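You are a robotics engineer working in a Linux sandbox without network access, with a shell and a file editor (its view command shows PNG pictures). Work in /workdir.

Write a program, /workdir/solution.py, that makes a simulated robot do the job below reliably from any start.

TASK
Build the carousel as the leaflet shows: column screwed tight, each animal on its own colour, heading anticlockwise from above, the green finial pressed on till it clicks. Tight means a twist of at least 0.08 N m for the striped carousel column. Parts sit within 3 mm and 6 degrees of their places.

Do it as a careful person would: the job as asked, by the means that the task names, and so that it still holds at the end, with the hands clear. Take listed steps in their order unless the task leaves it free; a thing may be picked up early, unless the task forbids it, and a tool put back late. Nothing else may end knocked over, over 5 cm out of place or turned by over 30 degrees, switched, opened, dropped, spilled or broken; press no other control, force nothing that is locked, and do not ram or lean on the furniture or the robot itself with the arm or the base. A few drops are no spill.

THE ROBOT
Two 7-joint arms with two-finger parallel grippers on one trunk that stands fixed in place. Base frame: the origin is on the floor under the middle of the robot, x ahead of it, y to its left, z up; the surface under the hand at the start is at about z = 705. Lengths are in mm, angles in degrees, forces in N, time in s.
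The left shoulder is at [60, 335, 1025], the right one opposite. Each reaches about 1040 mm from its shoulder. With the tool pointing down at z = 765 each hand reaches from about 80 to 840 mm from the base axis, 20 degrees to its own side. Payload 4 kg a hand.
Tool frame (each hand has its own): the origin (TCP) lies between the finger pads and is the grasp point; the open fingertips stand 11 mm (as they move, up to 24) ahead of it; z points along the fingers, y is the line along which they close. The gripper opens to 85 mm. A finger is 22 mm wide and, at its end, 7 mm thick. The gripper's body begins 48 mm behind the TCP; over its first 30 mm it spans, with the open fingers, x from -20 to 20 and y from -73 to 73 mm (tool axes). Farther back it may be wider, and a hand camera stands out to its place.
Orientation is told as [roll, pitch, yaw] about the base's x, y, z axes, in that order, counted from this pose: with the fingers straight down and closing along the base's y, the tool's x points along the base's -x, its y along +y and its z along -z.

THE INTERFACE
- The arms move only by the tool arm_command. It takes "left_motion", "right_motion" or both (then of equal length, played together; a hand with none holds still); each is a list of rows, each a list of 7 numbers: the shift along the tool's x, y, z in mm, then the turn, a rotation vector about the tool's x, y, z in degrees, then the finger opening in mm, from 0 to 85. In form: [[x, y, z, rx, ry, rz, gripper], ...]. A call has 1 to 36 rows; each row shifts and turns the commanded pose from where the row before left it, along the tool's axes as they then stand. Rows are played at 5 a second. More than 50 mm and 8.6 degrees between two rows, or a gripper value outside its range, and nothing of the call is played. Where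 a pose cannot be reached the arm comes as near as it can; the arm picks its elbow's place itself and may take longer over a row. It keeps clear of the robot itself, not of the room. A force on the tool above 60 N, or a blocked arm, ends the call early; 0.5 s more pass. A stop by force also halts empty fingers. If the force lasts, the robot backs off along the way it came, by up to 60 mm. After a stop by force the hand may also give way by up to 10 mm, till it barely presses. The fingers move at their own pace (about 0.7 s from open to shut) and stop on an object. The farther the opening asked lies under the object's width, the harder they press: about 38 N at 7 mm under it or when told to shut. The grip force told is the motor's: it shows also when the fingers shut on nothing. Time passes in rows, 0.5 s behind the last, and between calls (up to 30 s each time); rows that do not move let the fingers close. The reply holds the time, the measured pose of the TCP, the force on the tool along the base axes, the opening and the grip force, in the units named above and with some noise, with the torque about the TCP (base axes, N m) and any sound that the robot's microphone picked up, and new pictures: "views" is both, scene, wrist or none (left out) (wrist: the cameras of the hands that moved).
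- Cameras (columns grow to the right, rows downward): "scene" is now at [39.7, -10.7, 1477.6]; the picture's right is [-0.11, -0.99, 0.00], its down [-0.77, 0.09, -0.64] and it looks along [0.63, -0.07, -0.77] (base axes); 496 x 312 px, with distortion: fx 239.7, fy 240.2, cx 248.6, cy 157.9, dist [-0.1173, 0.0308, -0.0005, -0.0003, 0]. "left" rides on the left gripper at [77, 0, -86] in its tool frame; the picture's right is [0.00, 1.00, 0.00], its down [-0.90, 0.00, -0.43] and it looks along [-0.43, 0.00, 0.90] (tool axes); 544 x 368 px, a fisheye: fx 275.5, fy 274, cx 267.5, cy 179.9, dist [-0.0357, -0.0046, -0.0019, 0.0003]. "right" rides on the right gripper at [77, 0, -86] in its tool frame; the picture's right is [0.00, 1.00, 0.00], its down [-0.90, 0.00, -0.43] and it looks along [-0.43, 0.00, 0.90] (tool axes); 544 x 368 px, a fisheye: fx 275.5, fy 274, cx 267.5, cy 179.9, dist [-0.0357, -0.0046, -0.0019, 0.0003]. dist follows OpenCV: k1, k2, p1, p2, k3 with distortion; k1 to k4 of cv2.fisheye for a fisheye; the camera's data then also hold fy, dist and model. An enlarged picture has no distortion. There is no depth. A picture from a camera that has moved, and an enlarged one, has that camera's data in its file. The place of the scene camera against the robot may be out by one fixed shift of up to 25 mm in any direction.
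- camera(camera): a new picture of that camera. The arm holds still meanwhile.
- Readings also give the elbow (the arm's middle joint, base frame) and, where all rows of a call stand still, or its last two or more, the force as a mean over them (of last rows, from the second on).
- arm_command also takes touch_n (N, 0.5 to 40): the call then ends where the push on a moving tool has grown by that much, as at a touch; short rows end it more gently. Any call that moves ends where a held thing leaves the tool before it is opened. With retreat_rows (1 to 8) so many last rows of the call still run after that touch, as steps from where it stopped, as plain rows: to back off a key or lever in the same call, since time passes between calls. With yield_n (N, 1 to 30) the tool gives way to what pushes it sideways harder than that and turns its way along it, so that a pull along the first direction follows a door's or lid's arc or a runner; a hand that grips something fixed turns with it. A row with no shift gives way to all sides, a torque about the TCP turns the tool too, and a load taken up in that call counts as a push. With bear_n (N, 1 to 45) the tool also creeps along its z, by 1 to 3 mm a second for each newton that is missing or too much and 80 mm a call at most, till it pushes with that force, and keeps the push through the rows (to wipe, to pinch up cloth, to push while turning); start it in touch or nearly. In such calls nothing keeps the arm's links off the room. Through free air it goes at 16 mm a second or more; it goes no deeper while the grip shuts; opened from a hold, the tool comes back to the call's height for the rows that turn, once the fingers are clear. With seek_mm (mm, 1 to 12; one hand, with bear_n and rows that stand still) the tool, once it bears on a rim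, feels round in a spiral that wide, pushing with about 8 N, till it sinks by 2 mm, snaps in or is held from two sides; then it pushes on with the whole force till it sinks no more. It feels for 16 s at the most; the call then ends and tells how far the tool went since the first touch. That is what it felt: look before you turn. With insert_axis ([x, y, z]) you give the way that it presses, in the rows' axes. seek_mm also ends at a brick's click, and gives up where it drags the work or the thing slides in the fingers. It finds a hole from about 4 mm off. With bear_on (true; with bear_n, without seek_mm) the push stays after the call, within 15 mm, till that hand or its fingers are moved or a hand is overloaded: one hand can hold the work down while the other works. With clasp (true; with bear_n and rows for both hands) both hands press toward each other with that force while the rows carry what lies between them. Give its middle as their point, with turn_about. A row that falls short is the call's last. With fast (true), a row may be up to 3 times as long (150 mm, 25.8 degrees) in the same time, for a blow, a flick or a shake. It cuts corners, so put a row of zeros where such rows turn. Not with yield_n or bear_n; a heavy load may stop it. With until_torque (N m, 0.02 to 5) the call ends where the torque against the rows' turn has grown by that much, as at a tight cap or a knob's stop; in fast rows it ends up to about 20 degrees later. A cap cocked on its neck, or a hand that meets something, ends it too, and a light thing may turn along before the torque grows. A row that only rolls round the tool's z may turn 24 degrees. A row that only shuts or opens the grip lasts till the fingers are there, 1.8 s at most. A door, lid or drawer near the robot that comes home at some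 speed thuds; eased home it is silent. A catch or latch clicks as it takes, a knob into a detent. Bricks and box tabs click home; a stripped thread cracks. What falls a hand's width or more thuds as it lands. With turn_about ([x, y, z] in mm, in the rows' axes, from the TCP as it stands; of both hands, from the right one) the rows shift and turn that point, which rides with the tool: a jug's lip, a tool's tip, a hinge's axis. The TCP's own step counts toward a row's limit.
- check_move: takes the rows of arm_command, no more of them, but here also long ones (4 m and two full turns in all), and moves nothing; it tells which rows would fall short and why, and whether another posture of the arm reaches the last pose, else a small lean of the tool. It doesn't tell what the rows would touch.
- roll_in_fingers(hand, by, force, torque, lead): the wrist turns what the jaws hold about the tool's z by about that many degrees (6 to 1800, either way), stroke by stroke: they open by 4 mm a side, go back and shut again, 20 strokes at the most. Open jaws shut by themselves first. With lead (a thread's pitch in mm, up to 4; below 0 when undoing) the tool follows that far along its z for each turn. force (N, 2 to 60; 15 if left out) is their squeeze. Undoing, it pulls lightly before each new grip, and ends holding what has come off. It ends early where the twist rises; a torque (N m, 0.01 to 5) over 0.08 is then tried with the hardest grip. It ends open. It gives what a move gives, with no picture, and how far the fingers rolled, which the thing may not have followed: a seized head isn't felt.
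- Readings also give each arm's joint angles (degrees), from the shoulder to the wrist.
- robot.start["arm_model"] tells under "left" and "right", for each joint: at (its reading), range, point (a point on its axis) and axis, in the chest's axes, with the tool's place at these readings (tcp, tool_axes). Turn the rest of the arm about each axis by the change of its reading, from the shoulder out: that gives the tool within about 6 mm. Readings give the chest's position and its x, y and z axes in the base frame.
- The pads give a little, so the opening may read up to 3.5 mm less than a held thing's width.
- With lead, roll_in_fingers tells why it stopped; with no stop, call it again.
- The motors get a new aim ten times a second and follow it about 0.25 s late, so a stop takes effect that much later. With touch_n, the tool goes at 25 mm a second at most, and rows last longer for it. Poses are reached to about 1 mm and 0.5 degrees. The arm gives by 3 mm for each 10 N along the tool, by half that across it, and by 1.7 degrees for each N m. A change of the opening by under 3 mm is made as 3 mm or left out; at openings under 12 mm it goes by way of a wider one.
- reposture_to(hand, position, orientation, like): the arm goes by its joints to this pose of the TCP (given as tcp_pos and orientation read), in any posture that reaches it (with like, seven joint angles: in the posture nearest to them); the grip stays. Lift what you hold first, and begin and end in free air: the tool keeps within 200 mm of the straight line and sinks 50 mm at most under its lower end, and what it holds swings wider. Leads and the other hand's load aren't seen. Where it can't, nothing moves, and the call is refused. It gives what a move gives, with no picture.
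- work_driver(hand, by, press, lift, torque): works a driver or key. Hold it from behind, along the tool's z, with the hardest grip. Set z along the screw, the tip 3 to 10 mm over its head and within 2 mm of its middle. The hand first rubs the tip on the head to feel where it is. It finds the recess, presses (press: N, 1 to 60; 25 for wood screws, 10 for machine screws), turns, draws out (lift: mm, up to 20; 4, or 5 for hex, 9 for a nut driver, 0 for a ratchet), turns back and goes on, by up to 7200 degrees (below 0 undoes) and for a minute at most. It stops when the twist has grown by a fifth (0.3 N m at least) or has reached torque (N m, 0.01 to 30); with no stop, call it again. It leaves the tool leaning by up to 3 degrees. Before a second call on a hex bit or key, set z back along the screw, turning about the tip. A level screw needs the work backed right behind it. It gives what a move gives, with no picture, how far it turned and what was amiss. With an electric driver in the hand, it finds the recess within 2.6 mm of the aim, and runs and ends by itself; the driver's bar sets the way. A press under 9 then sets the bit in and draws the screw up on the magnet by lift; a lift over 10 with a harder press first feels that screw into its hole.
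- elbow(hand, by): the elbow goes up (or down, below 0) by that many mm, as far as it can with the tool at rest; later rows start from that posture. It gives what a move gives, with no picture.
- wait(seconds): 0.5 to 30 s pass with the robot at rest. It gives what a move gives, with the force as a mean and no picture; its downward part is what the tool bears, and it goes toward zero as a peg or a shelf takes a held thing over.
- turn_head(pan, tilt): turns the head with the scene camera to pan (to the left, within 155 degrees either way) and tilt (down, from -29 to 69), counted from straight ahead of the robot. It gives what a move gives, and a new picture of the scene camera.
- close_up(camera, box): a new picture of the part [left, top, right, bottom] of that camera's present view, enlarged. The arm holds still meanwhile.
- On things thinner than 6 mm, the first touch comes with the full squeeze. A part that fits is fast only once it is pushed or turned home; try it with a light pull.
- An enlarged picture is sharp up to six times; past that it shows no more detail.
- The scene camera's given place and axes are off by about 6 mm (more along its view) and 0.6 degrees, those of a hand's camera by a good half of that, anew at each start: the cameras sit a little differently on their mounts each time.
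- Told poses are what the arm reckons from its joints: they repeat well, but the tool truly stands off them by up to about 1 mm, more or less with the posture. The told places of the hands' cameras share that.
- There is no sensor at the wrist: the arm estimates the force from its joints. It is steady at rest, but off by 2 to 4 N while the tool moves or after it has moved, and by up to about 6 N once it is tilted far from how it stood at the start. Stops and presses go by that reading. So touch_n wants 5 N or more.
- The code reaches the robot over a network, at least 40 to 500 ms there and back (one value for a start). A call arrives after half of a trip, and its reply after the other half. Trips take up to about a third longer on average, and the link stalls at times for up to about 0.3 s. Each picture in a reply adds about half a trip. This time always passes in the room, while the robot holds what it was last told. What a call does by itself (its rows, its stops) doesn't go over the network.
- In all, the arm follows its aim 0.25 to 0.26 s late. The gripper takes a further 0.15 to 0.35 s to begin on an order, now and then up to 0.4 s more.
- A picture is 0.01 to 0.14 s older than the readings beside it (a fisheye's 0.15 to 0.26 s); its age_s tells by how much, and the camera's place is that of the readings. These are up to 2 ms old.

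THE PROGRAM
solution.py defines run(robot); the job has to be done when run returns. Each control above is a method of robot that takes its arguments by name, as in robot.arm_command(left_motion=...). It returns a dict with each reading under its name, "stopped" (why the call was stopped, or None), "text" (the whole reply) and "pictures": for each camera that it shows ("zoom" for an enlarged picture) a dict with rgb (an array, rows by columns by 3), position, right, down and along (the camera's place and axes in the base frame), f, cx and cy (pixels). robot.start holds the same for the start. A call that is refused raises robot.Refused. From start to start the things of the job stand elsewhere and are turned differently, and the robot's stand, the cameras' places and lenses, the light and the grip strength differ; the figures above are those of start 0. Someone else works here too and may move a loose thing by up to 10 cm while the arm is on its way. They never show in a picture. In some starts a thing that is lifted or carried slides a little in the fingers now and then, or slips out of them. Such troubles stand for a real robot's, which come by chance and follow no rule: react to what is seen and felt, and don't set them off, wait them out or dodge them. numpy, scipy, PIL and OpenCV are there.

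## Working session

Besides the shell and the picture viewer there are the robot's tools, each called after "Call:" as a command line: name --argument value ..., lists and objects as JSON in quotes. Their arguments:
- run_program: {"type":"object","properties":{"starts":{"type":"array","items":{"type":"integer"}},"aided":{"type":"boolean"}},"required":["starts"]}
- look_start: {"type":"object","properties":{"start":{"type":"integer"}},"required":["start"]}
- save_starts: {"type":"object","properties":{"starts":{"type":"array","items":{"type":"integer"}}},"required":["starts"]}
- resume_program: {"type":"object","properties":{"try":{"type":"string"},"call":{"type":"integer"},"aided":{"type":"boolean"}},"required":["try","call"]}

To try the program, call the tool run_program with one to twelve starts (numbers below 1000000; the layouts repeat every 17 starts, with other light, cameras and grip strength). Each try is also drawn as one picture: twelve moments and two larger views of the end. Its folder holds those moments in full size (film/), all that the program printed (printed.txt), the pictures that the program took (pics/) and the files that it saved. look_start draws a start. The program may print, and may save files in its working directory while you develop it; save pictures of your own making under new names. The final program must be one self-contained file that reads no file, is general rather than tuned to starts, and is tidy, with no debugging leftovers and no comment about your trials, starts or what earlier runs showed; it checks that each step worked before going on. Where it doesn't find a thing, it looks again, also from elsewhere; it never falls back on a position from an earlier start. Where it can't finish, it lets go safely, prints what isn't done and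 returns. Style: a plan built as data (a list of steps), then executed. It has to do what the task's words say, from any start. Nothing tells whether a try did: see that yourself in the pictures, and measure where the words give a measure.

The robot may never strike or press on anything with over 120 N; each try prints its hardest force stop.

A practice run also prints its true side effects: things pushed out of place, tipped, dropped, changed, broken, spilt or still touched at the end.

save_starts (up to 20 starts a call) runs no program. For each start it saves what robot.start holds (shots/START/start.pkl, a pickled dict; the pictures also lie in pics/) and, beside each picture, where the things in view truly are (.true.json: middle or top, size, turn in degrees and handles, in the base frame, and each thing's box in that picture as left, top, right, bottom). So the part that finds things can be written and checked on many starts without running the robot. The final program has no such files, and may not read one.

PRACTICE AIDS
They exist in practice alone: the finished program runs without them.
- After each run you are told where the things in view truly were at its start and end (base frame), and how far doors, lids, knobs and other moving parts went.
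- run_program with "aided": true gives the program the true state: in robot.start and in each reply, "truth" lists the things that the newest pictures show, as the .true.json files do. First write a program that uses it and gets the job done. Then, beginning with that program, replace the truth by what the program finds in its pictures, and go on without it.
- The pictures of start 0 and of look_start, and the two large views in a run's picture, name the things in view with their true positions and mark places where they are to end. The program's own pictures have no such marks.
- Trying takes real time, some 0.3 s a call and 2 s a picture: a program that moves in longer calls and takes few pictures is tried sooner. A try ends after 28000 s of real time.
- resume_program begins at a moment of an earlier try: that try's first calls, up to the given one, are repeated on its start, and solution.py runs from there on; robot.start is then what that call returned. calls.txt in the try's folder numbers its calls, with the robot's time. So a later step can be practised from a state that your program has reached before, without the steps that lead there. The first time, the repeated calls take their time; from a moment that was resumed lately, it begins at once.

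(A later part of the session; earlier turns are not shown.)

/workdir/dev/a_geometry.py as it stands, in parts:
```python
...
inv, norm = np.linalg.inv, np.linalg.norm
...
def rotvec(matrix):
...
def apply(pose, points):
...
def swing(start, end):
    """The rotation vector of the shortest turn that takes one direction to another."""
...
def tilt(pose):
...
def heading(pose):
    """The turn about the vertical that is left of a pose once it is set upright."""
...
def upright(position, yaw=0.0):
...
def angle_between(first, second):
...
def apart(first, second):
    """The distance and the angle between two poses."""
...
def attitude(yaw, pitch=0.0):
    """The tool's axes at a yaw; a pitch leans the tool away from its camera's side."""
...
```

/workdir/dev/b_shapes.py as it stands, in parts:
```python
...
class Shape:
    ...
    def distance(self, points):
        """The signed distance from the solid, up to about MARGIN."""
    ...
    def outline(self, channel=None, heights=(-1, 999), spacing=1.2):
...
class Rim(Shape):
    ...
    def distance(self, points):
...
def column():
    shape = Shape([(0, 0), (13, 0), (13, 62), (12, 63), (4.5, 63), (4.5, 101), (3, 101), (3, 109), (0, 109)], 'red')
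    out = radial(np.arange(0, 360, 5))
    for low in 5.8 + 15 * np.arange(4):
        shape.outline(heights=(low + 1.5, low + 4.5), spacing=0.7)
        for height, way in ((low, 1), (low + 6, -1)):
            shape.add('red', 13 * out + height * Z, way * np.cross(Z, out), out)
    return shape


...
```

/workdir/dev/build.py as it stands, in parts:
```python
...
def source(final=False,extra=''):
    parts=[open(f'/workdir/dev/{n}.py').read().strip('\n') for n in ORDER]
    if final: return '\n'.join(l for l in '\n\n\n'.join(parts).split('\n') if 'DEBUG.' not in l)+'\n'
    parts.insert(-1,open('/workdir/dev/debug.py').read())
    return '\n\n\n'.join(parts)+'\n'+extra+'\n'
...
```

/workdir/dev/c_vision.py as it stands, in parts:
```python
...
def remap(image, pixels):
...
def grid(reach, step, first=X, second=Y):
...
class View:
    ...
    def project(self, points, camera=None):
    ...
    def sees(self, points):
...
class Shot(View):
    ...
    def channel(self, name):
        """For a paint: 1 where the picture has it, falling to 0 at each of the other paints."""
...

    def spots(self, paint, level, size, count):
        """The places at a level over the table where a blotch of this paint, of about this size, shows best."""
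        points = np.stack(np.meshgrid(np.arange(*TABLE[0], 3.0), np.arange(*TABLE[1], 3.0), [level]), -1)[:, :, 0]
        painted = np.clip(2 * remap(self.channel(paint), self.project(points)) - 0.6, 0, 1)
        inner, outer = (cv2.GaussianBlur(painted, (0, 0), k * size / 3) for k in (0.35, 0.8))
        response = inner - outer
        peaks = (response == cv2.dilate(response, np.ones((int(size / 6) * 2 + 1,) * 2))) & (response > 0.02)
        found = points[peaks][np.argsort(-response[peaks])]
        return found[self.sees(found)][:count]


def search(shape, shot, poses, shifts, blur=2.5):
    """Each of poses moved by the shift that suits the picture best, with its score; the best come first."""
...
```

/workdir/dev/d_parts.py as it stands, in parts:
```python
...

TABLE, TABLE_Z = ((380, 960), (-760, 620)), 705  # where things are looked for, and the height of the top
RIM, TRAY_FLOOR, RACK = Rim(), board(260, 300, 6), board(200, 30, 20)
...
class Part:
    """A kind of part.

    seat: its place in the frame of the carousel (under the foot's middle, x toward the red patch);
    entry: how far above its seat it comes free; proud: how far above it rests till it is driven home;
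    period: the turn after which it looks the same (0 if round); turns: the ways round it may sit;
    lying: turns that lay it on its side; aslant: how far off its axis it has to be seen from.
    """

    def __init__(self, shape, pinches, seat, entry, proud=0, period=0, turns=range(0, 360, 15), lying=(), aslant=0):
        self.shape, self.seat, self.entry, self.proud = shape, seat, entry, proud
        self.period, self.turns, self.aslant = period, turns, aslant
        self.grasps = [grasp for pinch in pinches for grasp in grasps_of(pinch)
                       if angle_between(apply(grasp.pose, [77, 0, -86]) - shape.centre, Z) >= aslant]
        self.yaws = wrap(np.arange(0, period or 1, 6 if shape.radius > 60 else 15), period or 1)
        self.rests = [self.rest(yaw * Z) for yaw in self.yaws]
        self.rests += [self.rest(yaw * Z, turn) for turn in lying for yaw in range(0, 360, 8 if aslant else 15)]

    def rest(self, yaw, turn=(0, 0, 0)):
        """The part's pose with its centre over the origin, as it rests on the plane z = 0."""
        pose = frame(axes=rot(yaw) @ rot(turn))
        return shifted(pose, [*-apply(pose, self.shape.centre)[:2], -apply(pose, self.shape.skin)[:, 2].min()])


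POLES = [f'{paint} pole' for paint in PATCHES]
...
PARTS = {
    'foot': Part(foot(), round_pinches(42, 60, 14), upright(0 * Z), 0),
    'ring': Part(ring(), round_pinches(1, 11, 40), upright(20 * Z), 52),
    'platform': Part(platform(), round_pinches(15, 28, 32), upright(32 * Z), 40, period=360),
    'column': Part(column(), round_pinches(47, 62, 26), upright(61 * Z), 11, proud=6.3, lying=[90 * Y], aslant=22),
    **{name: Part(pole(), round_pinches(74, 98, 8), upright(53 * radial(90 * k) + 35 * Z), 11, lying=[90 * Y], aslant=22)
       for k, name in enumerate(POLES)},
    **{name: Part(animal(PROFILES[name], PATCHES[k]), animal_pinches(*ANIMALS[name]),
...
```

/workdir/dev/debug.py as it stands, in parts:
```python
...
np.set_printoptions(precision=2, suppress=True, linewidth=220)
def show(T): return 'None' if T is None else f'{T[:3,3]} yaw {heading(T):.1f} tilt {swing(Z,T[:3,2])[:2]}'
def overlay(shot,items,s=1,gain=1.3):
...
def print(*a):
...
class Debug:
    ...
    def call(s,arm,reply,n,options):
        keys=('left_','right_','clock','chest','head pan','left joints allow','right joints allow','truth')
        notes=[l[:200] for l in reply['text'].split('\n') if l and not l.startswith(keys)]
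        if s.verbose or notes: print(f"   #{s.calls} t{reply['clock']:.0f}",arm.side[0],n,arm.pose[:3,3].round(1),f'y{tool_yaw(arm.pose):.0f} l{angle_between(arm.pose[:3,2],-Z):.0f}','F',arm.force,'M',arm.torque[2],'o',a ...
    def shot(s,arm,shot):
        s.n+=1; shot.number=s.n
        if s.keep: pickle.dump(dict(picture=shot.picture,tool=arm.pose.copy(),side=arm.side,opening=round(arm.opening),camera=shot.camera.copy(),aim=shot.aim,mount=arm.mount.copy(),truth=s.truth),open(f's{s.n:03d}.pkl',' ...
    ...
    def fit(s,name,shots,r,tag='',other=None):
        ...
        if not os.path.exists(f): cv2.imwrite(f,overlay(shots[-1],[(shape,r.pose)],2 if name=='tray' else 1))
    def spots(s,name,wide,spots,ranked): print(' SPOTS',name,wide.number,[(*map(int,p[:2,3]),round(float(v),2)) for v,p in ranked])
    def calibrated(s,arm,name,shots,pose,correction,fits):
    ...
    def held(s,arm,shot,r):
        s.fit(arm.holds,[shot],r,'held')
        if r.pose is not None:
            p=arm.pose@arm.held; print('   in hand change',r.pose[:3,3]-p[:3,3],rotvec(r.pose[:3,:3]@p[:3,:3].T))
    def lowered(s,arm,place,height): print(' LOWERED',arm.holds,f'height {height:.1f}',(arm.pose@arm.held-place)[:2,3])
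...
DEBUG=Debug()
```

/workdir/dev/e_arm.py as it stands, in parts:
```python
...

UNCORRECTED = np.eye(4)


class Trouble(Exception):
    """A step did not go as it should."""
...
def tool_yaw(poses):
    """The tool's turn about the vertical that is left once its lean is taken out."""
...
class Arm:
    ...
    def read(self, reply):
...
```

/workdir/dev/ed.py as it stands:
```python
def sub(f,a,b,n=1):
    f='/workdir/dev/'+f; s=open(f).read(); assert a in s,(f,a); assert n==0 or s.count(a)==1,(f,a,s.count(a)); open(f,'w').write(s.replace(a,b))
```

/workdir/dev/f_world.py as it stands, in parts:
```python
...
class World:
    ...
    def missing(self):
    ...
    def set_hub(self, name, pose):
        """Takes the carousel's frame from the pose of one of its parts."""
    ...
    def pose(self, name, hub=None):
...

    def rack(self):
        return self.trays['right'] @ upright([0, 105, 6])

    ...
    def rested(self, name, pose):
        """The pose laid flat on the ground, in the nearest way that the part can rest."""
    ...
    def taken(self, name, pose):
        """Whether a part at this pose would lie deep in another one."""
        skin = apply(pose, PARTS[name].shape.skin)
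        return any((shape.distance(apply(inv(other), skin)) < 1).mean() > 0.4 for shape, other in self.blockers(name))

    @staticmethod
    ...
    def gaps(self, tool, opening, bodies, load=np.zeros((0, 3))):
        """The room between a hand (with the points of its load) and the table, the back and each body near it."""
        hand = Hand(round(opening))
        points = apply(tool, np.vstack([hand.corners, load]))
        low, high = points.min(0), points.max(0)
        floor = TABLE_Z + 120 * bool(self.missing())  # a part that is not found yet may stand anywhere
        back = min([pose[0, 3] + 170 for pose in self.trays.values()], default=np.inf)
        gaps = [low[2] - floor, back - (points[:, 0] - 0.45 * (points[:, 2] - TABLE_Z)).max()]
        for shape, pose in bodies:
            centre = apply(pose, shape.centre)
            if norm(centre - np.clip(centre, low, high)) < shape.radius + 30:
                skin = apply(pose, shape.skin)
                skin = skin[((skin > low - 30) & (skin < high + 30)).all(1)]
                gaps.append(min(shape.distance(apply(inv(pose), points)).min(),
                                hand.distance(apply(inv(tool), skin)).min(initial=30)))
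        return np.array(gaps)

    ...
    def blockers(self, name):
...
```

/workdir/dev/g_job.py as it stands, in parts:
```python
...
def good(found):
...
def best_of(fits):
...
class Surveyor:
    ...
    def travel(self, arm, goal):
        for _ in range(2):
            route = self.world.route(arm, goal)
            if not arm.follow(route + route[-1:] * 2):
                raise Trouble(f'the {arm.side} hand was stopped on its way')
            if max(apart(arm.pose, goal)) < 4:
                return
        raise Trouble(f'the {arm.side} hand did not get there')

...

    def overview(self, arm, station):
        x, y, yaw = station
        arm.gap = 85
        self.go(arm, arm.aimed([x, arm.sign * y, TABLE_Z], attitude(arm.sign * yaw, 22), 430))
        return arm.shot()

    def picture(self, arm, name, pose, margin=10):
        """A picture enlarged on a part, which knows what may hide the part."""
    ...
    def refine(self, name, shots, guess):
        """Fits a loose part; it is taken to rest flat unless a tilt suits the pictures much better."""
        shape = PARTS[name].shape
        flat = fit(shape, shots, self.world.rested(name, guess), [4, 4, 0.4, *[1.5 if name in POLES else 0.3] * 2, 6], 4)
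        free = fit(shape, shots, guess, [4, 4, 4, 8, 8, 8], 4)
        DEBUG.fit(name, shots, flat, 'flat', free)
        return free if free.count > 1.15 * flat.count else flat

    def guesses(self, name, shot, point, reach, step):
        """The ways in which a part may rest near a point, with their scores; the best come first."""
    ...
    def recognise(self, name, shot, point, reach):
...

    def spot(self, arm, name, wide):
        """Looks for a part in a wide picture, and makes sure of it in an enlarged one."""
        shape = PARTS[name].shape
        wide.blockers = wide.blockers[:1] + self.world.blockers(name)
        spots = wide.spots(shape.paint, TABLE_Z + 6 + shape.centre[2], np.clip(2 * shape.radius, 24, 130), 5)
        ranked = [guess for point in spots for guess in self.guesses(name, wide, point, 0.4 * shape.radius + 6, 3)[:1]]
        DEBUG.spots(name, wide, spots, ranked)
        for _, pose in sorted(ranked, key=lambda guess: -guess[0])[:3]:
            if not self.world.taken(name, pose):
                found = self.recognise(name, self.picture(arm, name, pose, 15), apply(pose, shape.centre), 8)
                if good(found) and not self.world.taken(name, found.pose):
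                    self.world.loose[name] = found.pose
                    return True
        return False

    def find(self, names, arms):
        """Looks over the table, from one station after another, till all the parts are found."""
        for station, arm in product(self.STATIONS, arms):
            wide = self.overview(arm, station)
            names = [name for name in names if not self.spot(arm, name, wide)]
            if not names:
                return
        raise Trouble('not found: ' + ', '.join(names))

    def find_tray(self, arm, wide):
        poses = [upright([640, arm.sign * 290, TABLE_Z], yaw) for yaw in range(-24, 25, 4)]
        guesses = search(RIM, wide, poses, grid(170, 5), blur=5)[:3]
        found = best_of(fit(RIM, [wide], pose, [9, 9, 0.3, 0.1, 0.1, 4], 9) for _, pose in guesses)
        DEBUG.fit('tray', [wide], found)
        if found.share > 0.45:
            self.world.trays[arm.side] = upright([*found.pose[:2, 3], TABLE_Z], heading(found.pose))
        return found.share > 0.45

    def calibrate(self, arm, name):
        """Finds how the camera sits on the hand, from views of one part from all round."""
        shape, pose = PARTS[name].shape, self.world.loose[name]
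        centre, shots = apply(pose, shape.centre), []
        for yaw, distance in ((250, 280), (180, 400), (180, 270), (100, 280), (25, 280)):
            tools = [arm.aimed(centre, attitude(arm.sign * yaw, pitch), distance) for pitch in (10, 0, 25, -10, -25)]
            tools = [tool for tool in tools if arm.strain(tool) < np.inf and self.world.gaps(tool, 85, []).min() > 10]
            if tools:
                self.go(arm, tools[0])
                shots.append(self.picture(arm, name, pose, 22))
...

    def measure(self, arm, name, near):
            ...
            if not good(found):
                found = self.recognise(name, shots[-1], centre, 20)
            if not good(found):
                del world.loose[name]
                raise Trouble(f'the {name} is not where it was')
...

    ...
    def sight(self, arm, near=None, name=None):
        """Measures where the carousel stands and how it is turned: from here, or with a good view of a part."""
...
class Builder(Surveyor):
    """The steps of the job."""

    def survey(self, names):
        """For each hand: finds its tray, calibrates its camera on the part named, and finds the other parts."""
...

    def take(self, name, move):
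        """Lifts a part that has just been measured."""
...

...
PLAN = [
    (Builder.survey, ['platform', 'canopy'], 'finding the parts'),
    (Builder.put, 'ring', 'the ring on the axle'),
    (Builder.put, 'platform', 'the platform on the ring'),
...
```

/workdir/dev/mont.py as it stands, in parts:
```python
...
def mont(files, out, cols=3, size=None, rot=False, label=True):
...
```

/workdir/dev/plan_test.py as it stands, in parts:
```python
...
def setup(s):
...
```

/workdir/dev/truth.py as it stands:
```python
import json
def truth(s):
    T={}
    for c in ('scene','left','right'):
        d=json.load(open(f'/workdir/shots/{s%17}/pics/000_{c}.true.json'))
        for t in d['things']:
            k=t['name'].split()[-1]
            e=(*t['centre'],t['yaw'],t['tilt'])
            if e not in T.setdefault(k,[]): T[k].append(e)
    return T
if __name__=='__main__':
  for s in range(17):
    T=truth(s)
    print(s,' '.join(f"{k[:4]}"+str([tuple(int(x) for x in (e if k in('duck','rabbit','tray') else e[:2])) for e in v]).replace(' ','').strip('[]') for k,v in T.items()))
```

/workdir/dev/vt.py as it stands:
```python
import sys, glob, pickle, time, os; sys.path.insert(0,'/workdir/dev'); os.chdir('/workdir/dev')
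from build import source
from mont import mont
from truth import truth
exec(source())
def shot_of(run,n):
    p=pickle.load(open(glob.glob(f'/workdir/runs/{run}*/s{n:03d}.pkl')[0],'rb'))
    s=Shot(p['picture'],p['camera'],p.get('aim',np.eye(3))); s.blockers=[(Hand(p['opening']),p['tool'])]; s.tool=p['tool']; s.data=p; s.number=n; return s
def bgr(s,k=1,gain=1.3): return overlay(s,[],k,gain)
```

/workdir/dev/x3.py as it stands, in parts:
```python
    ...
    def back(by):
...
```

View /tmp/m.png

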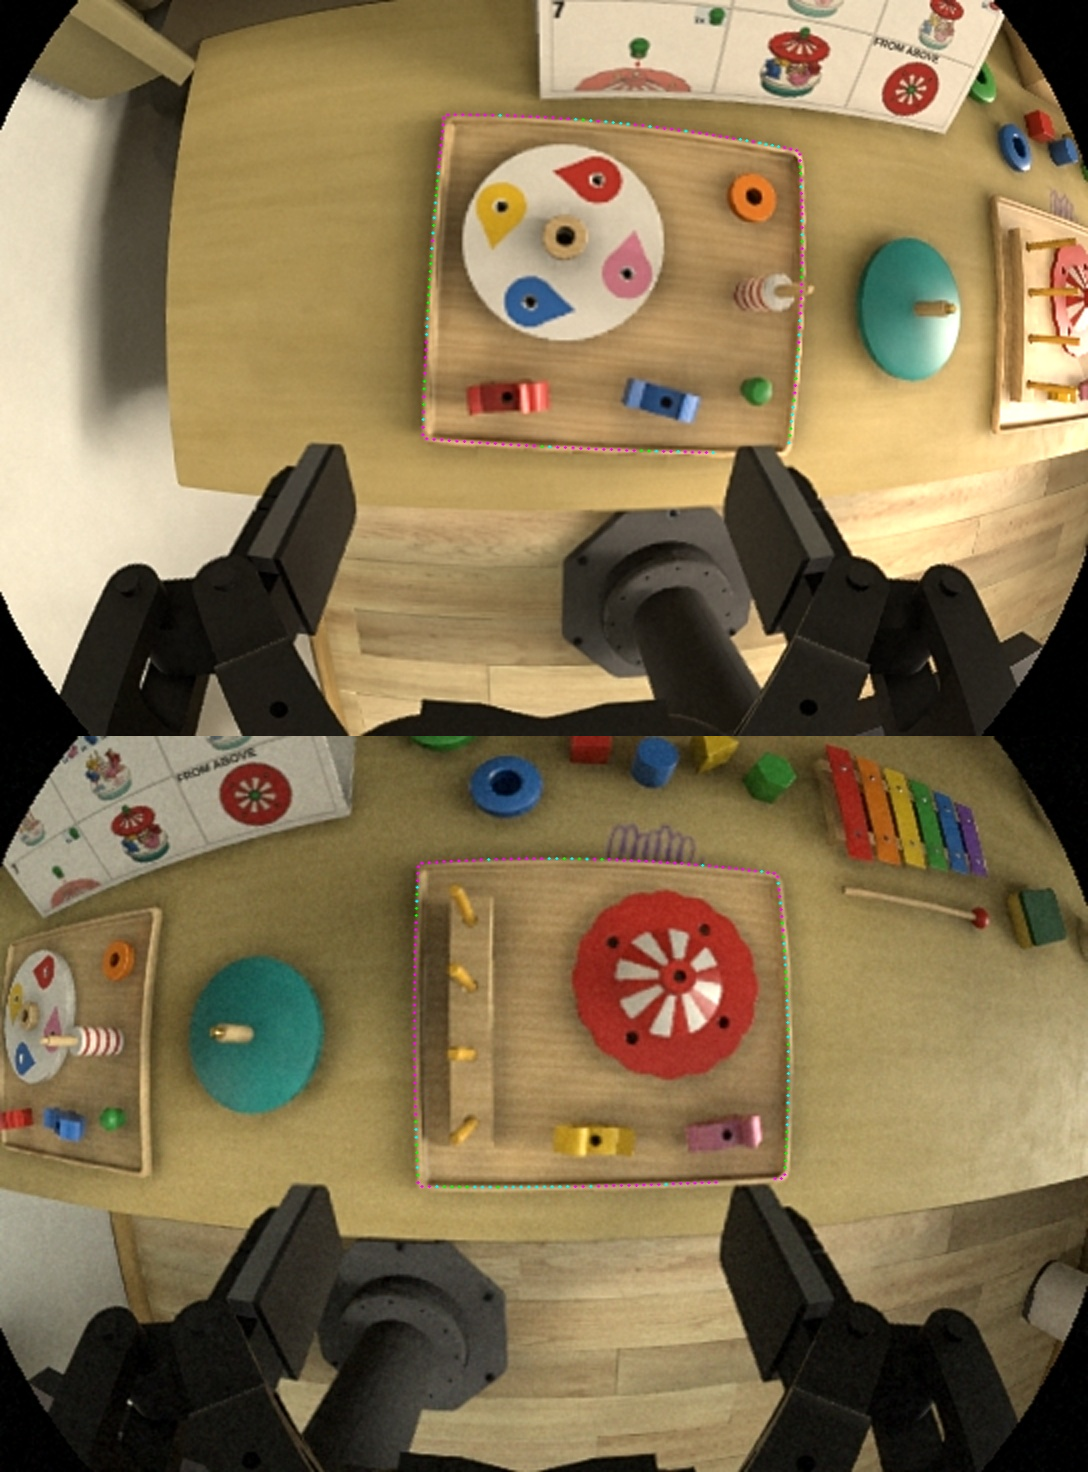

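```bash
cd /workdir/dev; python3 - <<'EOF'
from ed import sub
sub('b_shapes.py',"(3, 109), (0, 109)], 'red')\n","(3, 109), (0, 109)],\n                  'pink')  # from afar the stripes blur to that\n")
sub('b_shapes.py',"shape.outline(heights=(low + 1.5, low + 4.5), spacing=0.7)","shape.outline('red', (low + 1.5, low + 4.5), spacing=0.7)")
sub('c_vision.py','''    def spots(self, paint, level, size, count):
        """The places at a level over the table where a blotch of this paint, of about this size, shows best."""
        points = np.stack(np.meshgrid(np.arange(*TABLE[0], 3.0), np.arange(*TABLE[1], 3.0), [level]), -1)[:, :, 0]
''','''    def spots(self, paint, low, high, size, count):
        """The places on a level oblong where a blotch of this paint, of about this size, shows best."""
        points = np.stack(np.meshgrid(*(np.arange(low[k], high[k], 3.0) for k in (0, 1)), low[2]), -1)[:, :, 0]
''')
sub('d_parts.py',"TABLE, TABLE_Z = ((380, 960), (-760, 620)), 705  # where things are looked for, and the height of the top","TABLE_Z = 705")
sub('f_world.py',"        back = min([pose[0, 3] + 170 for pose in self.trays.values()], default=np.inf)\n","")
sub('f_world.py',"low[2] - floor, back - (points","low[2] - floor, self.back() - (points")
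sub('f_world.py',"    def rack(self):",'''    def back(self):
        """Behind this stand the leaflet and the other toys."""
        return max([pose[0, 3] + 170 for pose in self.trays.values()], default=1000)

    def rack(self):''')
sub('g_job.py',"""        spots = wide.spots(shape.paint, TABLE_Z + 6 + shape.centre[2], np.clip(2 * shape.radius, 24, 130), 5)
""","""        y, level = wide.camera[1, 3], TABLE_Z + 6 + min(shape.centre[2], 30)
        spots = wide.spots(shape.paint, (370, y - 400, level), (self.world.back(), y + 400), 2 * shape.radius / (1 + bool(PARTS[name].aslant)), 6)
""")
sub('g_job.py',"key=lambda guess: -guess[0])[:3]:\n            if not self.world.taken(name, pose):","key=lambda guess: -guess[0])[:4]:\n            if not self.world.taken(name, pose):")
sub('g_job.py',"shape, pose = PARTS[name].shape, self.world.loose[name]\n        centre, shots","shape, pose = PARTS[name].shape, self.world.rested(name, self.world.loose[name])\n        centre, shots")
EOF
cat > /tmp/a.py <<'EOF'
exec(open('/workdir/dev/vt.py').read())
from plan_test import setup
for n,names in ((9,['column','foot','ring','dog','fish','finial','platform']),(31,['column','foot','duck','rabbit','canopy','red pole'])):
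    wide=shot_of('014',n); b=setup(9); w=b.world; T=dict(w.loose); w.loose={}; w.built=[]
    for name in names:
        shape=PARTS[name].shape; t=time.time()
        y, level = wide.camera[1, 3], TABLE_Z + 6 + min(shape.centre[2], 30)
        spots = wide.spots(shape.paint, (370, y - 400, level), (w.back(), y + 400), 2 * shape.radius / (1 + bool(PARTS[name].aslant)), 6)
        ranked = [guess for point in spots for guess in b.guesses(name, wide, point, 0.4 * shape.radius + 6, 3)[:1]]
        print(name,T.get(name,np.eye(4))[:2,3],[(*map(int,p[:2,3]),round(float(v),2),int(tilt(p))) for v,p in ranked],round(time.time()-t,1))
EOF
python3 /tmp/a.py
```

```text
column [636.   120.04] [(733, 240, 0.1, 89), (726, 244, 0.07, 89), (552, 345, 0.17, 89), (714, 228, 0.14, 89)] 0.9
foot [0. 0.] [(634, -52, 0.16, 0)] 0.0
ring [716. 115.] [(718, 115, 0.57, 0)] 0.0
dog [557.92 308.9 ] [(727, 256, 0.26, 0), (556, 310, 0.37, 0)] 0.3
fish [554.99 193.95] [(615, 303, 0.31, 89), (552, 192, 0.39, 0)] 0.3
finial [560. 116.] [(559, 112, 0.47, 0), (612, -2, 0.11, 80)] 0.1
platform [674. 268.] [(382, 190, 0.06, 0), (676, 268, 0.48, 0), (631, -73, 0.04, 0)] 1.3
column [636.   120.04] [(613, -410, 0.08, 89), (673, -350, 0.18, 89)] 0.4
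foot [0. 0.] [(637, -48, 0.58, 0)] 0.0
duck [ 546.9  -335.15] [(550, -331, 0.53, 0), (827, -666, 0.23, 0), (710, -253, 0.12, 89)] 0.4
rabbit [ 548.98 -434.9 ] [(549, -434, 0.39, 0), (673, -436, 0.21, 89)] 0.3
canopy [ 665. -395.] [(670, -393, 0.51, 0)] 0.1
red pole [ 560. -245.] [(556, -345, 0.41, 0), (782, -663, 0.17, 89), (718, -240, 0.39, 0), (664, -240, 0.37, 0)] 0.7
```

```bash
cd /workdir/dev; cat > /tmp/a.py <<'EOF'
exec(open('/workdir/dev/vt.py').read())
ims=[]
for n in (9,31):
    s=shot_of('014',n); c=s.logs[...,::2]-s.logs[...,1:2]
    u=s.project(np.array([[636,120,z] for z in range(712,775,6)])); print(np.round(remap(c,u[None])[0],2).tolist())
    u=s.project(np.array([[600,150,711],[680,150,711],[600,30,705],[600,-300,711]])); print(np.round(remap(c,u[None])[0],2).tolist())
    g=np.clip((c[...,0]*1.0+0.45*c[...,1])*500,0,255).astype(np.uint8)
    ims+=[bgr(s),cv2.cvtColor(g,cv2.COLOR_GRAY2BGR)]
mont(ims,'/tmp/m.png',2)
EOF
python3 /tmp/a.py
```

```text
[[0.3100000023841858, -0.27000001072883606], [0.3100000023841858, -0.25999999046325684], [0.3400000035762787, -0.2800000011920929], [0.30000001192092896, -0.23999999463558197], [0.3199999928474426, -0.25], [0.3100000023841858, -0.25], [0.18000000715255737, -0.20000000298023224], [0.10000000149011612, -0.1599999964237213], [0.07999999821186066, -0.15000000596046448], [0.10000000149011612, -0.1899999976158142], [0.1599999964237213, -0.30000001192092896]]
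[[0.20999999344348907, -0.3799999952316284], [0.2199999988079071, -0.41999998688697815], [0.17000000178813934, -0.4699999988079071], [0.1599999964237213, -0.23000000417232513]]
[[0.17000000178813934, -0.17000000178813934], [0.25999999046325684, -0.14000000059604645], [0.1899999976158142, -0.12999999523162842], [0.23000000417232513, -0.14000000059604645], [0.2800000011920929, -0.15000000596046448], [0.17000000178813934, -0.11999999731779099], [0.25999999046325684, -0.1599999964237213], [0.18000000715255737, -0.12999999523162842], [0.1899999976158142, -0.12999999523162842], [0.2800000011920929, -0.15000000596046448], [0.10999999940395355, -0.11999999731779099]]
[[0.17000000178813934, -0.3700000047683716], [0.1599999964237213, -0.4000000059604645], [0.15000000596046448, -0.5400000214576721], [0.18000000715255737, -0.38999998569488525]]
```

View /tmp/m.png

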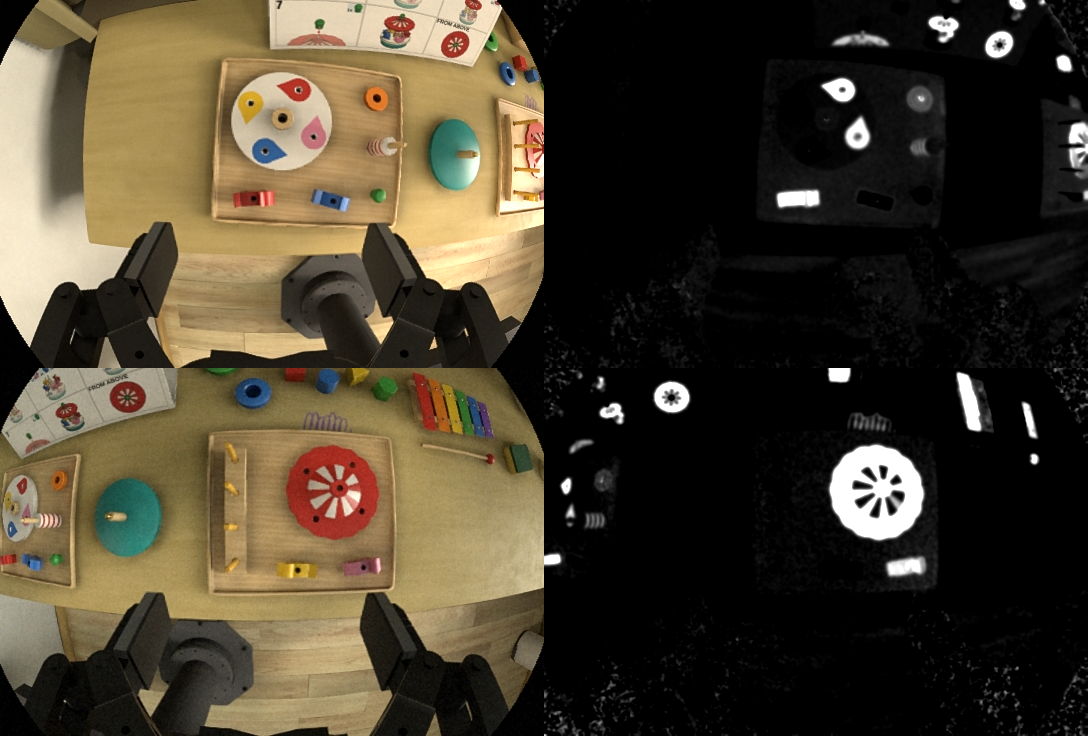

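```bash
cd /workdir/dev; python3 - <<'EOF'
from ed import sub
sub('b_shapes.py',"(3, 109), (0, 109)],\n                  'pink')  # from afar the stripes blur to that\n","(3, 109), (0, 109)], 'red')\n    shape.outline('white', (59, 63), spacing=1.5)\n")
sub('b_shapes.py',"shape.outline('red', (low + 1.5, low + 4.5), spacing=0.7)","shape.outline(heights=(low + 1.5, low + 4.5), spacing=0.7)")
sub('d_parts.py',"""    lying: turns that lay it on its side; aslant: how far off its axis it has to be seen from.
""","""    lying: turns that lay it on its side; aslant: how far off its axis it has to be seen from;
    blotches: paint, height and size of what shows of it from afar, if that is not all of it.
""")
sub('d_parts.py',"def __init__(self, shape, pinches, seat, entry, proud=0, period=0, turns=range(0, 360, 15), lying=(), aslant=0):",
"def __init__(self, shape, pinches, seat, entry, proud=0, period=0, turns=range(0, 360, 15), lying=(), aslant=0,\n                 blotches=None):")
sub('d_parts.py',"        self.grasps = [grasp","        self.blotches = blotches or [(shape.paint, min(shape.centre[2], 14), 2 * shape.radius)]\n        self.grasps = [grasp")
sub('d_parts.py',"proud=6.3, lying=[90 * Y], aslant=22),","proud=6.3, lying=[90 * Y], aslant=22,\n                   blotches=[('white', 63, 26), ('red', 25, 30)]),")
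sub('d_parts.py',"11, lying=[90 * Y], aslant=22)\n","11, lying=[90 * Y], aslant=22,\n                  blotches=[('yellow', 50, 30), ('yellow', 4, 40)])\n")
s=open('g_job.py').read()
a=s.index("    def spot(self"); b=s.index("    def find_tray")
s=s[:a]+'''    def spot(self, arm, name, wide):
        """Looks for a part in a picture of the table, and makes sure of it in one enlarged on it."""
        world, shape, y = self.world, PARTS[name].shape, wide.camera[1, 3]
        wide.blockers = wide.blockers[:1] + world.blockers(name)
        ranked = []
        for paint, height, size in PARTS[name].blotches:
            for point in wide.spots(paint, (370, y - 400, TABLE_Z + 6 + height), (world.back(), y + 400), size, 6):
                ranked += self.guesses(name, wide, point, 0.4 * shape.radius + 6, 3)[:1]
        DEBUG.spots(name, wide, ranked)
        ranked = [guess for guess in ranked if guess[0] > 0.08 and not world.taken(name, guess[1])]
        for _, pose in sorted(ranked, key=lambda guess: -guess[0])[:2]:
            found = self.recognise(name, self.picture(arm, name, pose, 15), apply(pose, shape.centre), 8)
            DEBUG.fit(name, [DEBUG.last], found, 'spotted')
            if good(found) and not world.taken(name, found.pose):
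                world.loose[name] = found.pose
                return True
        return False

    def find(self, names, arms):
        """Looks over the table, from one station after another, till all the parts are found."""
        for tiles, station, arm in product((False, True), self.STATIONS, arms):
            wide = self.overview(arm, station)
            for point in [None] if not tiles else product((510, 750), wide.camera[1, 3] + [0, -250, 250], [TABLE_Z]):
                shot = wide if point is None else arm.shot(np.array(point), 150)
                names = [name for name in names if not self.spot(arm, name, shot)]
                if not names:
                    return
        raise Trouble('not found: ' + ', '.join(names))

'''+s[b:]
s=s.replace("        DEBUG.fit(name, shots, flat, 'flat', free)\n","")
s=s.replace("""                found = self.recognise(name, shots[-1], centre, 20)
""","""                found = self.recognise(name, shots[-1], centre, 20)
            DEBUG.fit(name, shots, found, 'measured')
""")
a=s.index("    def survey(self"); b=s.index("    def take(self")
s=s[:a]+'''    def set_up(self, side):
        """Finds the tray on one side, and calibrates that hand's camera on the big part in it."""
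        world, arm = self.world, self.arms[side == 'right']
        name = {'left': 'platform', 'right': 'canopy'}[side]
        world.loose.pop(name, None)
        if not any(self.find_tray(arm, self.overview(arm, station)) for station in self.STATIONS):
            raise Trouble(f'the {side} tray is not found')
        self.find([name], [arm])
        self.calibrate(arm, name)
        wide = self.overview(arm, self.STATIONS[0])
        self.find_tray(arm, wide)
        if side == 'right':
            world.loose.update({pole: world.rack() @ upright((50 * k - 75) * X) for k, pole in enumerate(POLES)})
        for name in world.missing():
            if name not in POLES:
                self.spot(arm, name, wide)

    def begin(self, name):
        """Finds what is still missing; the part named is the carousel's first."""
        world = self.world
        if world.missing():
            self.find(world.missing(), self.arms[::-1])
        world.set_hub(name, world.loose.pop(name))
        world.built.append(name)

'''+s[b:]
s=s.replace("""    (Builder.survey, ['platform', 'canopy'], 'finding the parts'),
""","""    (Builder.set_up, 'left', 'the left tray surveyed'),
    (Builder.set_up, 'right', 'the right tray surveyed'),
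    (Builder.begin, 'foot', 'all parts found'),
""")
open('g_job.py','w').write(s)
sub('e_arm.py',"UNCORRECTED = np.eye(4)\n\n\n","")
sub('e_arm.py',"UNCORRECTED","np.eye(4)")
sub('debug.py',"def spots(s,name,wide,spots,ranked): print(' SPOTS',name,wide.number,[(*map(int,p[:2,3]),round(float(v),2)) for v,p in ranked])","def spots(s,name,wide,ranked): print(' SPOTS',name,wide.number,*[f'({p[0,3]:.0f},{p[1,3]:.0f}) {v:.2f}' for v,p in sorted(ranked,key=lambda g:-g[0])[:4]])")
sub('debug.py',"s.n+=1; shot.number=s.n","s.n+=1; shot.number=s.n; s.last=shot")
sub('debug.py',"def show(T): return 'None' if T is None else f'{T[:3,3]} yaw {heading(T):.1f} tilt {swing(Z,T[:3,2])[:2]}'","def vec(v,d=1): return '('+','.join(f'{x:.{d}f}' for x in v)+')'\ndef show(T): return 'None' if T is None else f'{vec(T[:3,3])} y{heading(T):.1f} t{vec(swing(Z,T[:3,2])[:2])}'")
sub('debug.py',"""return f"TRUTH d {(c-t['centre']).round(1)} yaw {t['yaw']} tilt {t['tilt']}\"""","""return f"T d{vec(c-t['centre'])} y{t['yaw']:.0f} t{t['tilt']}\"""")
sub('debug.py',"""arm.pose[:3,3].round(1),f'y{tool_yaw(arm.pose):.0f} l{angle_between(arm.pose[:3,2],-Z):.0f}','F',arm.force,'M',arm.torque[2],'o',arm.opening,'q',np.round(arm.joints).astype(int),options or '',notes or '')""","""vec(arm.pose[:3,3]),f'y{tool_yaw(arm.pose):.0f} l{angle_between(arm.pose[:3,2],-Z):.0f}','F'+vec(arm.force,0),f'M{arm.torque[2]} o{arm.opening} q{arm.joints[5]:.0f},{arm.joints[6]:.0f}',*[f'{k}={v}' for k,v in options.items()],*notes)""")
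sub('debug.py',"l[:200]","l[:130]")
sub('debug.py',"print('   in hand change',r.pose[:3,3]-p[:3,3],rotvec(r.pose[:3,:3]@p[:3,:3].T))","print('  in hand change',vec(r.pose[:3,3]-p[:3,3]),vec(rotvec(r.pose[:3,:3]@p[:3,:3].T)))")
EOF
cat > /tmp/a.py <<'EOF'
exec(open('/workdir/dev/vt.py').read())
from plan_test import setup
print(shot_of('014',11).size)
for n,names in ((9,['column']),(31,['column','red pole']),(210,['column']),(216,['column']),(222,['column']),(228,['column'])):
    wide=shot_of('014',n); b=setup(9); w=b.world; T=dict(w.loose); w.loose={}; w.built=[]
    for name in names:
        shape=PARTS[name].shape; t=time.time(); y=wide.camera[1,3]; ranked=[]
        for paint, height, size in PARTS[name].blotches:
            for point in wide.spots(paint, (370, y - 400, TABLE_Z + 6 + height), (w.back(), y + 400), size, 6):
                ranked += b.guesses(name, wide, point, 0.4 * shape.radius + 6, 3)[:1]
        print(name,T.get(name,np.eye(4))[:2,3],[(*map(int,p[:2,3]),round(float(v),2),int(tilt(p))) for v,p in ranked],round(time.time()-t,1))
EOF
python3 /tmp/a.py
```

```text
[544 544]
column [636.   120.04] [(874, -70, 0.14, 89), (615, -70, 0.04, 0), (715, 228, 0.14, 89), (735, 243, 0.12, 89), (651, 325, 0.26, 0), (618, 241, 0.29, 0), (555, 282, 0.18, 89), (715, 228, 0.13, 89)] 1.7
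column [636.   120.04] [(848, -61, 0.05, 89), (401, 115, 0.01, 89), (886, -44, 0.13, 89), (694, -425, 0.1, 89), (667, 170, 0.03, 89), (401, -190, 0.04, 89), (856, -597, 0.11, 89), (690, -366, 0.18, 89), (669, -381, 0.15, 89), (645, -372, 0.32, 0), (660, -360, 0.24, 0), (628, -376, 0.18, 89)] 2.5
red pole [ 560. -245.] [(818, -598, 0.13, 89), (556, -345, 0.41, 0), (718, -240, 0.39, 0), (664, -240, 0.3, 0), (613, -240, 0.31, 0), (562, -240, 0.28, 0), (556, -345, 0.41, 0), (718, -240, 0.39, 0), (664, -240, 0.39, 0), (613, -240, 0.32, 0), (562, -240, 0.28, 0)] 2.0
column [636.   120.04] [(718, 228, 0.12, 89), (733, 254, 0.12, 89), (548, 305, 0.07, 89), (657, 304, 0.13, 0), (431, 238, 0.02, 89), (722, 250, 0.09, 89), (554, 276, 0.11, 89), (714, 229, 0.11, 89)] 1.6
column [636.   120.04] [(719, 225, 0.14, 89), (883, -74, 0.13, 89), (720, 248, 0.07, 89), (615, 247, 0.09, 0), (699, 208, 0.24, 0), (883, 57, 0.1, 89), (732, 271, 0.11, 89), (558, 274, 0.22, 89)] 1.8
column [636.   120.04] [(859, 248, 0.05, 89), (729, 287, 0.28, 0), (735, 271, 0.11, 89), (627, 239, 0.05, 0), (642, 320, 0.35, 0), (395, 167, 0.03, 89), (548, 280, 0.13, 89), (708, 227, 0.18, 0)] 1.9
column [636.   120.04] [(728, 228, 0.13, 89), (730, 256, 0.12, 89), (645, 320, 0.07, 0), (642, 254, 0.25, 0), (377, 168, 0.04, 89), (708, 242, 0.09, 89), (718, 226, 0.13, 89), (561, 283, 0.2, 89)] 1.7
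```

```bash
cd /workdir/dev; python3 - <<'EOF'
from ed import sub
sub('f_world.py',"""        return any((shape.distance(apply(inv(other), skin)) < 1).mean() > 0.4 for shape, other in self.blockers(name))
""","""        depths = [shape.distance(apply(inv(other), skin)) for shape, other in self.blockers(name) if shape is not RACK]
        return any((depth < -4).mean() > 0.03 or (depth < 3).mean() > 0.4 for depth in depths)
""")
sub('g_job.py',"y + 400), size, 6):","y + 400), size, 14):")
EOF
cat > /tmp/a.py <<'EOF'
exec(open('/workdir/dev/vt.py').read())
from plan_test import setup
ims=[]
for n,names in ((9,['column']),(31,['column']),(210,['column']),(216,['column']),(222,['column']),(228,['column'])):
    wide=shot_of('014',n); b=setup(9); w=b.world; T=dict(w.loose); w.loose.pop('column')
    ims.append(np.hstack([bgr(wide),cv2.cvtColor((wide.channel('white')*200).astype(np.uint8),cv2.COLOR_GRAY2BGR)]))
    for name in names:
        shape=PARTS[name].shape; t=time.time(); y=wide.camera[1,3]; ranked=[]
        for paint, height, size in PARTS[name].blotches:
            for point in wide.spots(paint, (370, y - 400, TABLE_Z + 6 + height), (w.back(), y + 400), size, 14):
                ranked += b.guesses(name, wide, point, 0.4 * shape.radius + 6, 3)[:1]
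        print(name,T.get(name,np.eye(4))[:2,3],[(*map(int,p[:2,3]),round(float(v),2),int(tilt(p))) for v,p in ranked if not w.taken(name,p)],round(time.time()-t,1))
mont([ims[0],ims[3]],'/tmp/m.png',1)
EOF
python3 /tmp/a.py
```

```text
column [636.   120.04] [(874, -70, 0.14, 89), (564, -73, 0.04, 89), (394, 203, 0.04, 89), (888, 39, 0.12, 89), (446, 120, 0.04, 89), (865, 171, 0.05, 89), (636, 118, 0.05, 0), (428, 470, 0.17, 89), (582, 657, 0.0, 89), (555, 282, 0.18, 89)] 3.4
column [636.   120.04] [(848, -61, 0.05, 89), (401, 115, 0.01, 89), (886, -44, 0.13, 89), (694, -425, 0.1, 89), (667, 170, 0.03, 89), (401, -190, 0.04, 89), (871, 112, 0.05, 89), (381, -203, 0.03, 89), (396, -150, 0.05, 89), (384, -203, 0.02, 89), (314, -175, 0.01, 89), (856, -597, 0.11, 89)] 5.4
column [636.   120.04] [(431, 238, 0.02, 89), (397, 194, 0.03, 89), (401, 615, 0.04, 89), (636, 115, 0.1, 0), (540, 694, 0.05, 89), (399, 228, 0.02, 89), (558, 319, 0.05, 89), (554, 276, 0.11, 89)] 3.4
column [636.   120.04] [(883, -74, 0.13, 89), (883, 57, 0.1, 89), (394, 57, 0.03, 89), (411, 474, 0.02, 89), (394, 147, 0.04, 89), (864, 173, 0.05, 89), (877, 80, 0.1, 89), (384, 121, 0.03, 89), (388, 114, 0.02, 89), (558, 274, 0.22, 89)] 3.4
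column [636.   120.04] [(859, 248, 0.05, 89), (395, 167, 0.03, 89), (792, 148, 0.05, 89), (404, 270, 0.04, 89), (398, 548, 0.04, 89), (588, 617, 0.0, 0), (633, 116, 0.06, 0), (369, 583, 0.03, 89)] 3.3
column [636.   120.04] [(377, 168, 0.04, 89), (424, 546, 0.04, 89), (375, 164, 0.04, 89), (373, 141, 0.03, 89), (636, 119, 0.05, 0), (868, 190, 0.05, 89), (564, 227, 0.23, 0), (867, 176, 0.04, 89), (561, 283, 0.2, 89)] 3.4
```

View /tmp/m.png

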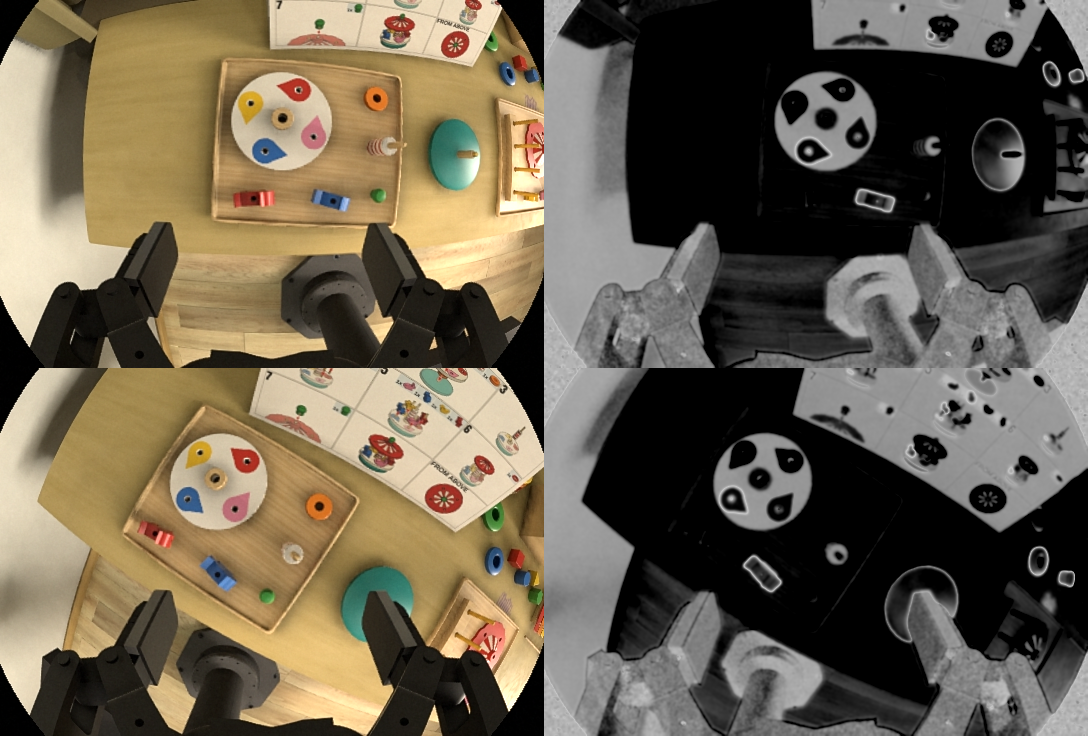

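```bash
cd /workdir/dev; python3 - <<'EOF'
from ed import sub
sub('c_vision.py',"""        return found[self.sees(found)][:count]
""","""        sight = found - self.camera[:3, 3]
        return found[self.sees(found + sight * (TABLE_Z + 8 - low[2]) / sight[:, 2:])][:count]
""")
sub('f_world.py','''    def back(self):
        """Behind this stand the leaflet and the other toys."""
        return max([pose[0, 3] + 170 for pose in self.trays.values()], default=1000)
''','''    def depth(self):
        """From where to where ahead the parts lie; farther back stand the leaflet and the other toys."""
        middles = [pose[0, 3] for pose in self.trays.values()]
        return min(middles, default=0) - 190, max(middles, default=1000) + 170
''')
sub('f_world.py',"self.back()","self.depth()[1]")
s=open('g_job.py').read()
a=s.index("    def spot(self"); b=s.index("    def find_tray")
s=s[:a]+'''    def spot(self, arm, name, shot):
        """Looks for a part in a picture of the table, and makes sure of it in one enlarged on it."""
        world, shape, y = self.world, PARTS[name].shape, shot.camera[1, 3]
        shot.blockers = shot.blockers[:1] + [(PARTS[other].shape, pose) for other, pose in world.loose.items()]
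        (front, back), ranked = world.depth(), []
        for paint, height, size in PARTS[name].blotches:
            for point in shot.spots(paint, (front, y - 400, TABLE_Z + 6 + height), (back, y + 400), size, 6):
                ranked += self.guesses(name, shot, point, 0.4 * shape.radius + 6, 3)[:1]
        DEBUG.spots(name, shot, ranked)
        ranked = [guess for guess in ranked if guess[0] > 0.1 and not world.taken(name, guess[1])]
        for _, pose in sorted(ranked, key=lambda guess: -guess[0])[:2]:
            found = self.recognise(name, self.picture(arm, name, pose, 15), apply(pose, shape.centre), 8)
            DEBUG.fit(name, [DEBUG.last], found, 'spotted')
            if good(found) and not world.taken(name, found.pose):
                world.loose[name] = found.pose
                return True
        return False

    def scan(self, arm, names, thorough=False):
        """Looks for parts from where the hand is: in its tray, then all over; returns those not found."""
        areas = [(self.world.trays[arm.side][:3, 3], 160), (None, None)]
        if thorough:
            xs = np.array(self.world.depth()) + [100, -120]
            areas = [(np.array([x, arm.pose[1, 3] + y, TABLE_Z]), 150) for y in (0, -250, 250) for x in xs]
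        for area in areas:
            if names:
                shot = arm.shot(*area)
                names = [name for name in names if not self.spot(arm, name, shot)]
        return names

    def find(self, names, arms):
        """Looks over the table, from one station after another, till all the parts are found."""
        for station, arm in product(self.STATIONS, arms):
            self.overlook(arm, station)
            names = self.scan(arm, self.scan(arm, names), thorough=station is not self.STATIONS[0])
            if not names:
                return
        raise Trouble('not found: ' + ', '.join(names))

'''+s[b:]
s=s.replace("names = self.scan(arm, self.scan(arm, names), thorough=station is not self.STATIONS[0])","names = self.scan(arm, names, thorough=station not in self.STATIONS[:2])")
s=s.replace("""    def overview(self, arm, station):""","""    def overlook(self, arm, station):""")
s=s.replace("""attitude(arm.sign * yaw, 22), 430))
        return arm.shot()
""","""attitude(arm.sign * yaw, 22), 430))
""")
s=s.replace("""    def find_tray(self, arm, wide):
        poses = [upright([640, arm.sign * 290, TABLE_Z], yaw) for yaw in range(-24, 25, 4)]
        guesses = search(RIM, wide, poses, grid(170, 5), blur=5)[:3]
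        found = best_of(fit(RIM, [wide], pose, [9, 9, 0.3, 0.1, 0.1, 4], 9) for _, pose in guesses)
        DEBUG.fit('tray', [wide], found)
        if found.share > 0.45:
            self.world.trays[arm.side] = upright([*found.pose[:2, 3], TABLE_Z], heading(found.pose))
        return found.share > 0.45
""","""    def find_tray(self, arm):
        poses = [upright([640, arm.sign * 290, TABLE_Z], yaw) for yaw in range(-24, 25, 4)]
        for station in self.STATIONS:
            self.overlook(arm, station)
            shot = arm.shot()
            guesses = search(RIM, shot, poses, grid(170, 5), blur=5)[:3]
            found = best_of(fit(RIM, [shot], pose, [9, 9, 0.3, 0.1, 0.1, 4], 9) for _, pose in guesses)
            DEBUG.fit('tray', [shot], found)
            if found.share > 0.5:
                self.world.trays[arm.side] = upright([*found.pose[:2, 3], TABLE_Z], heading(found.pose))
                return
        raise Trouble(f'the {arm.side} tray is not found')
""")
a=s.index("        if not any(self.find_tray"); b=s.index("    def begin(")
s=s[:a]+"""        self.find_tray(arm)
        self.find([name], [arm])
        self.calibrate(arm, name)
        self.find_tray(arm)
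        if side == 'right':
            world.loose.update({pole: world.rack() @ upright((50 * k - 75) * X) for k, pole in enumerate(POLES)})
        self.scan(arm, [name for name in world.missing() if name not in POLES])

"""+s[b:]
s=s.replace("""        for _ in range(2):
            route = self.world.route(arm, goal)
""","""        for _ in range(2):
            if max(apart(arm.pose, goal)) < 1.5 and abs(arm.opening - arm.gap) < 3:
                return
            route = self.world.route(arm, goal)
""")
open('g_job.py','w').write(s)
EOF
python3 build.py "DEBUG.stop_at=3; ATTEMPTS=1"
```

```text
1617 lines
```

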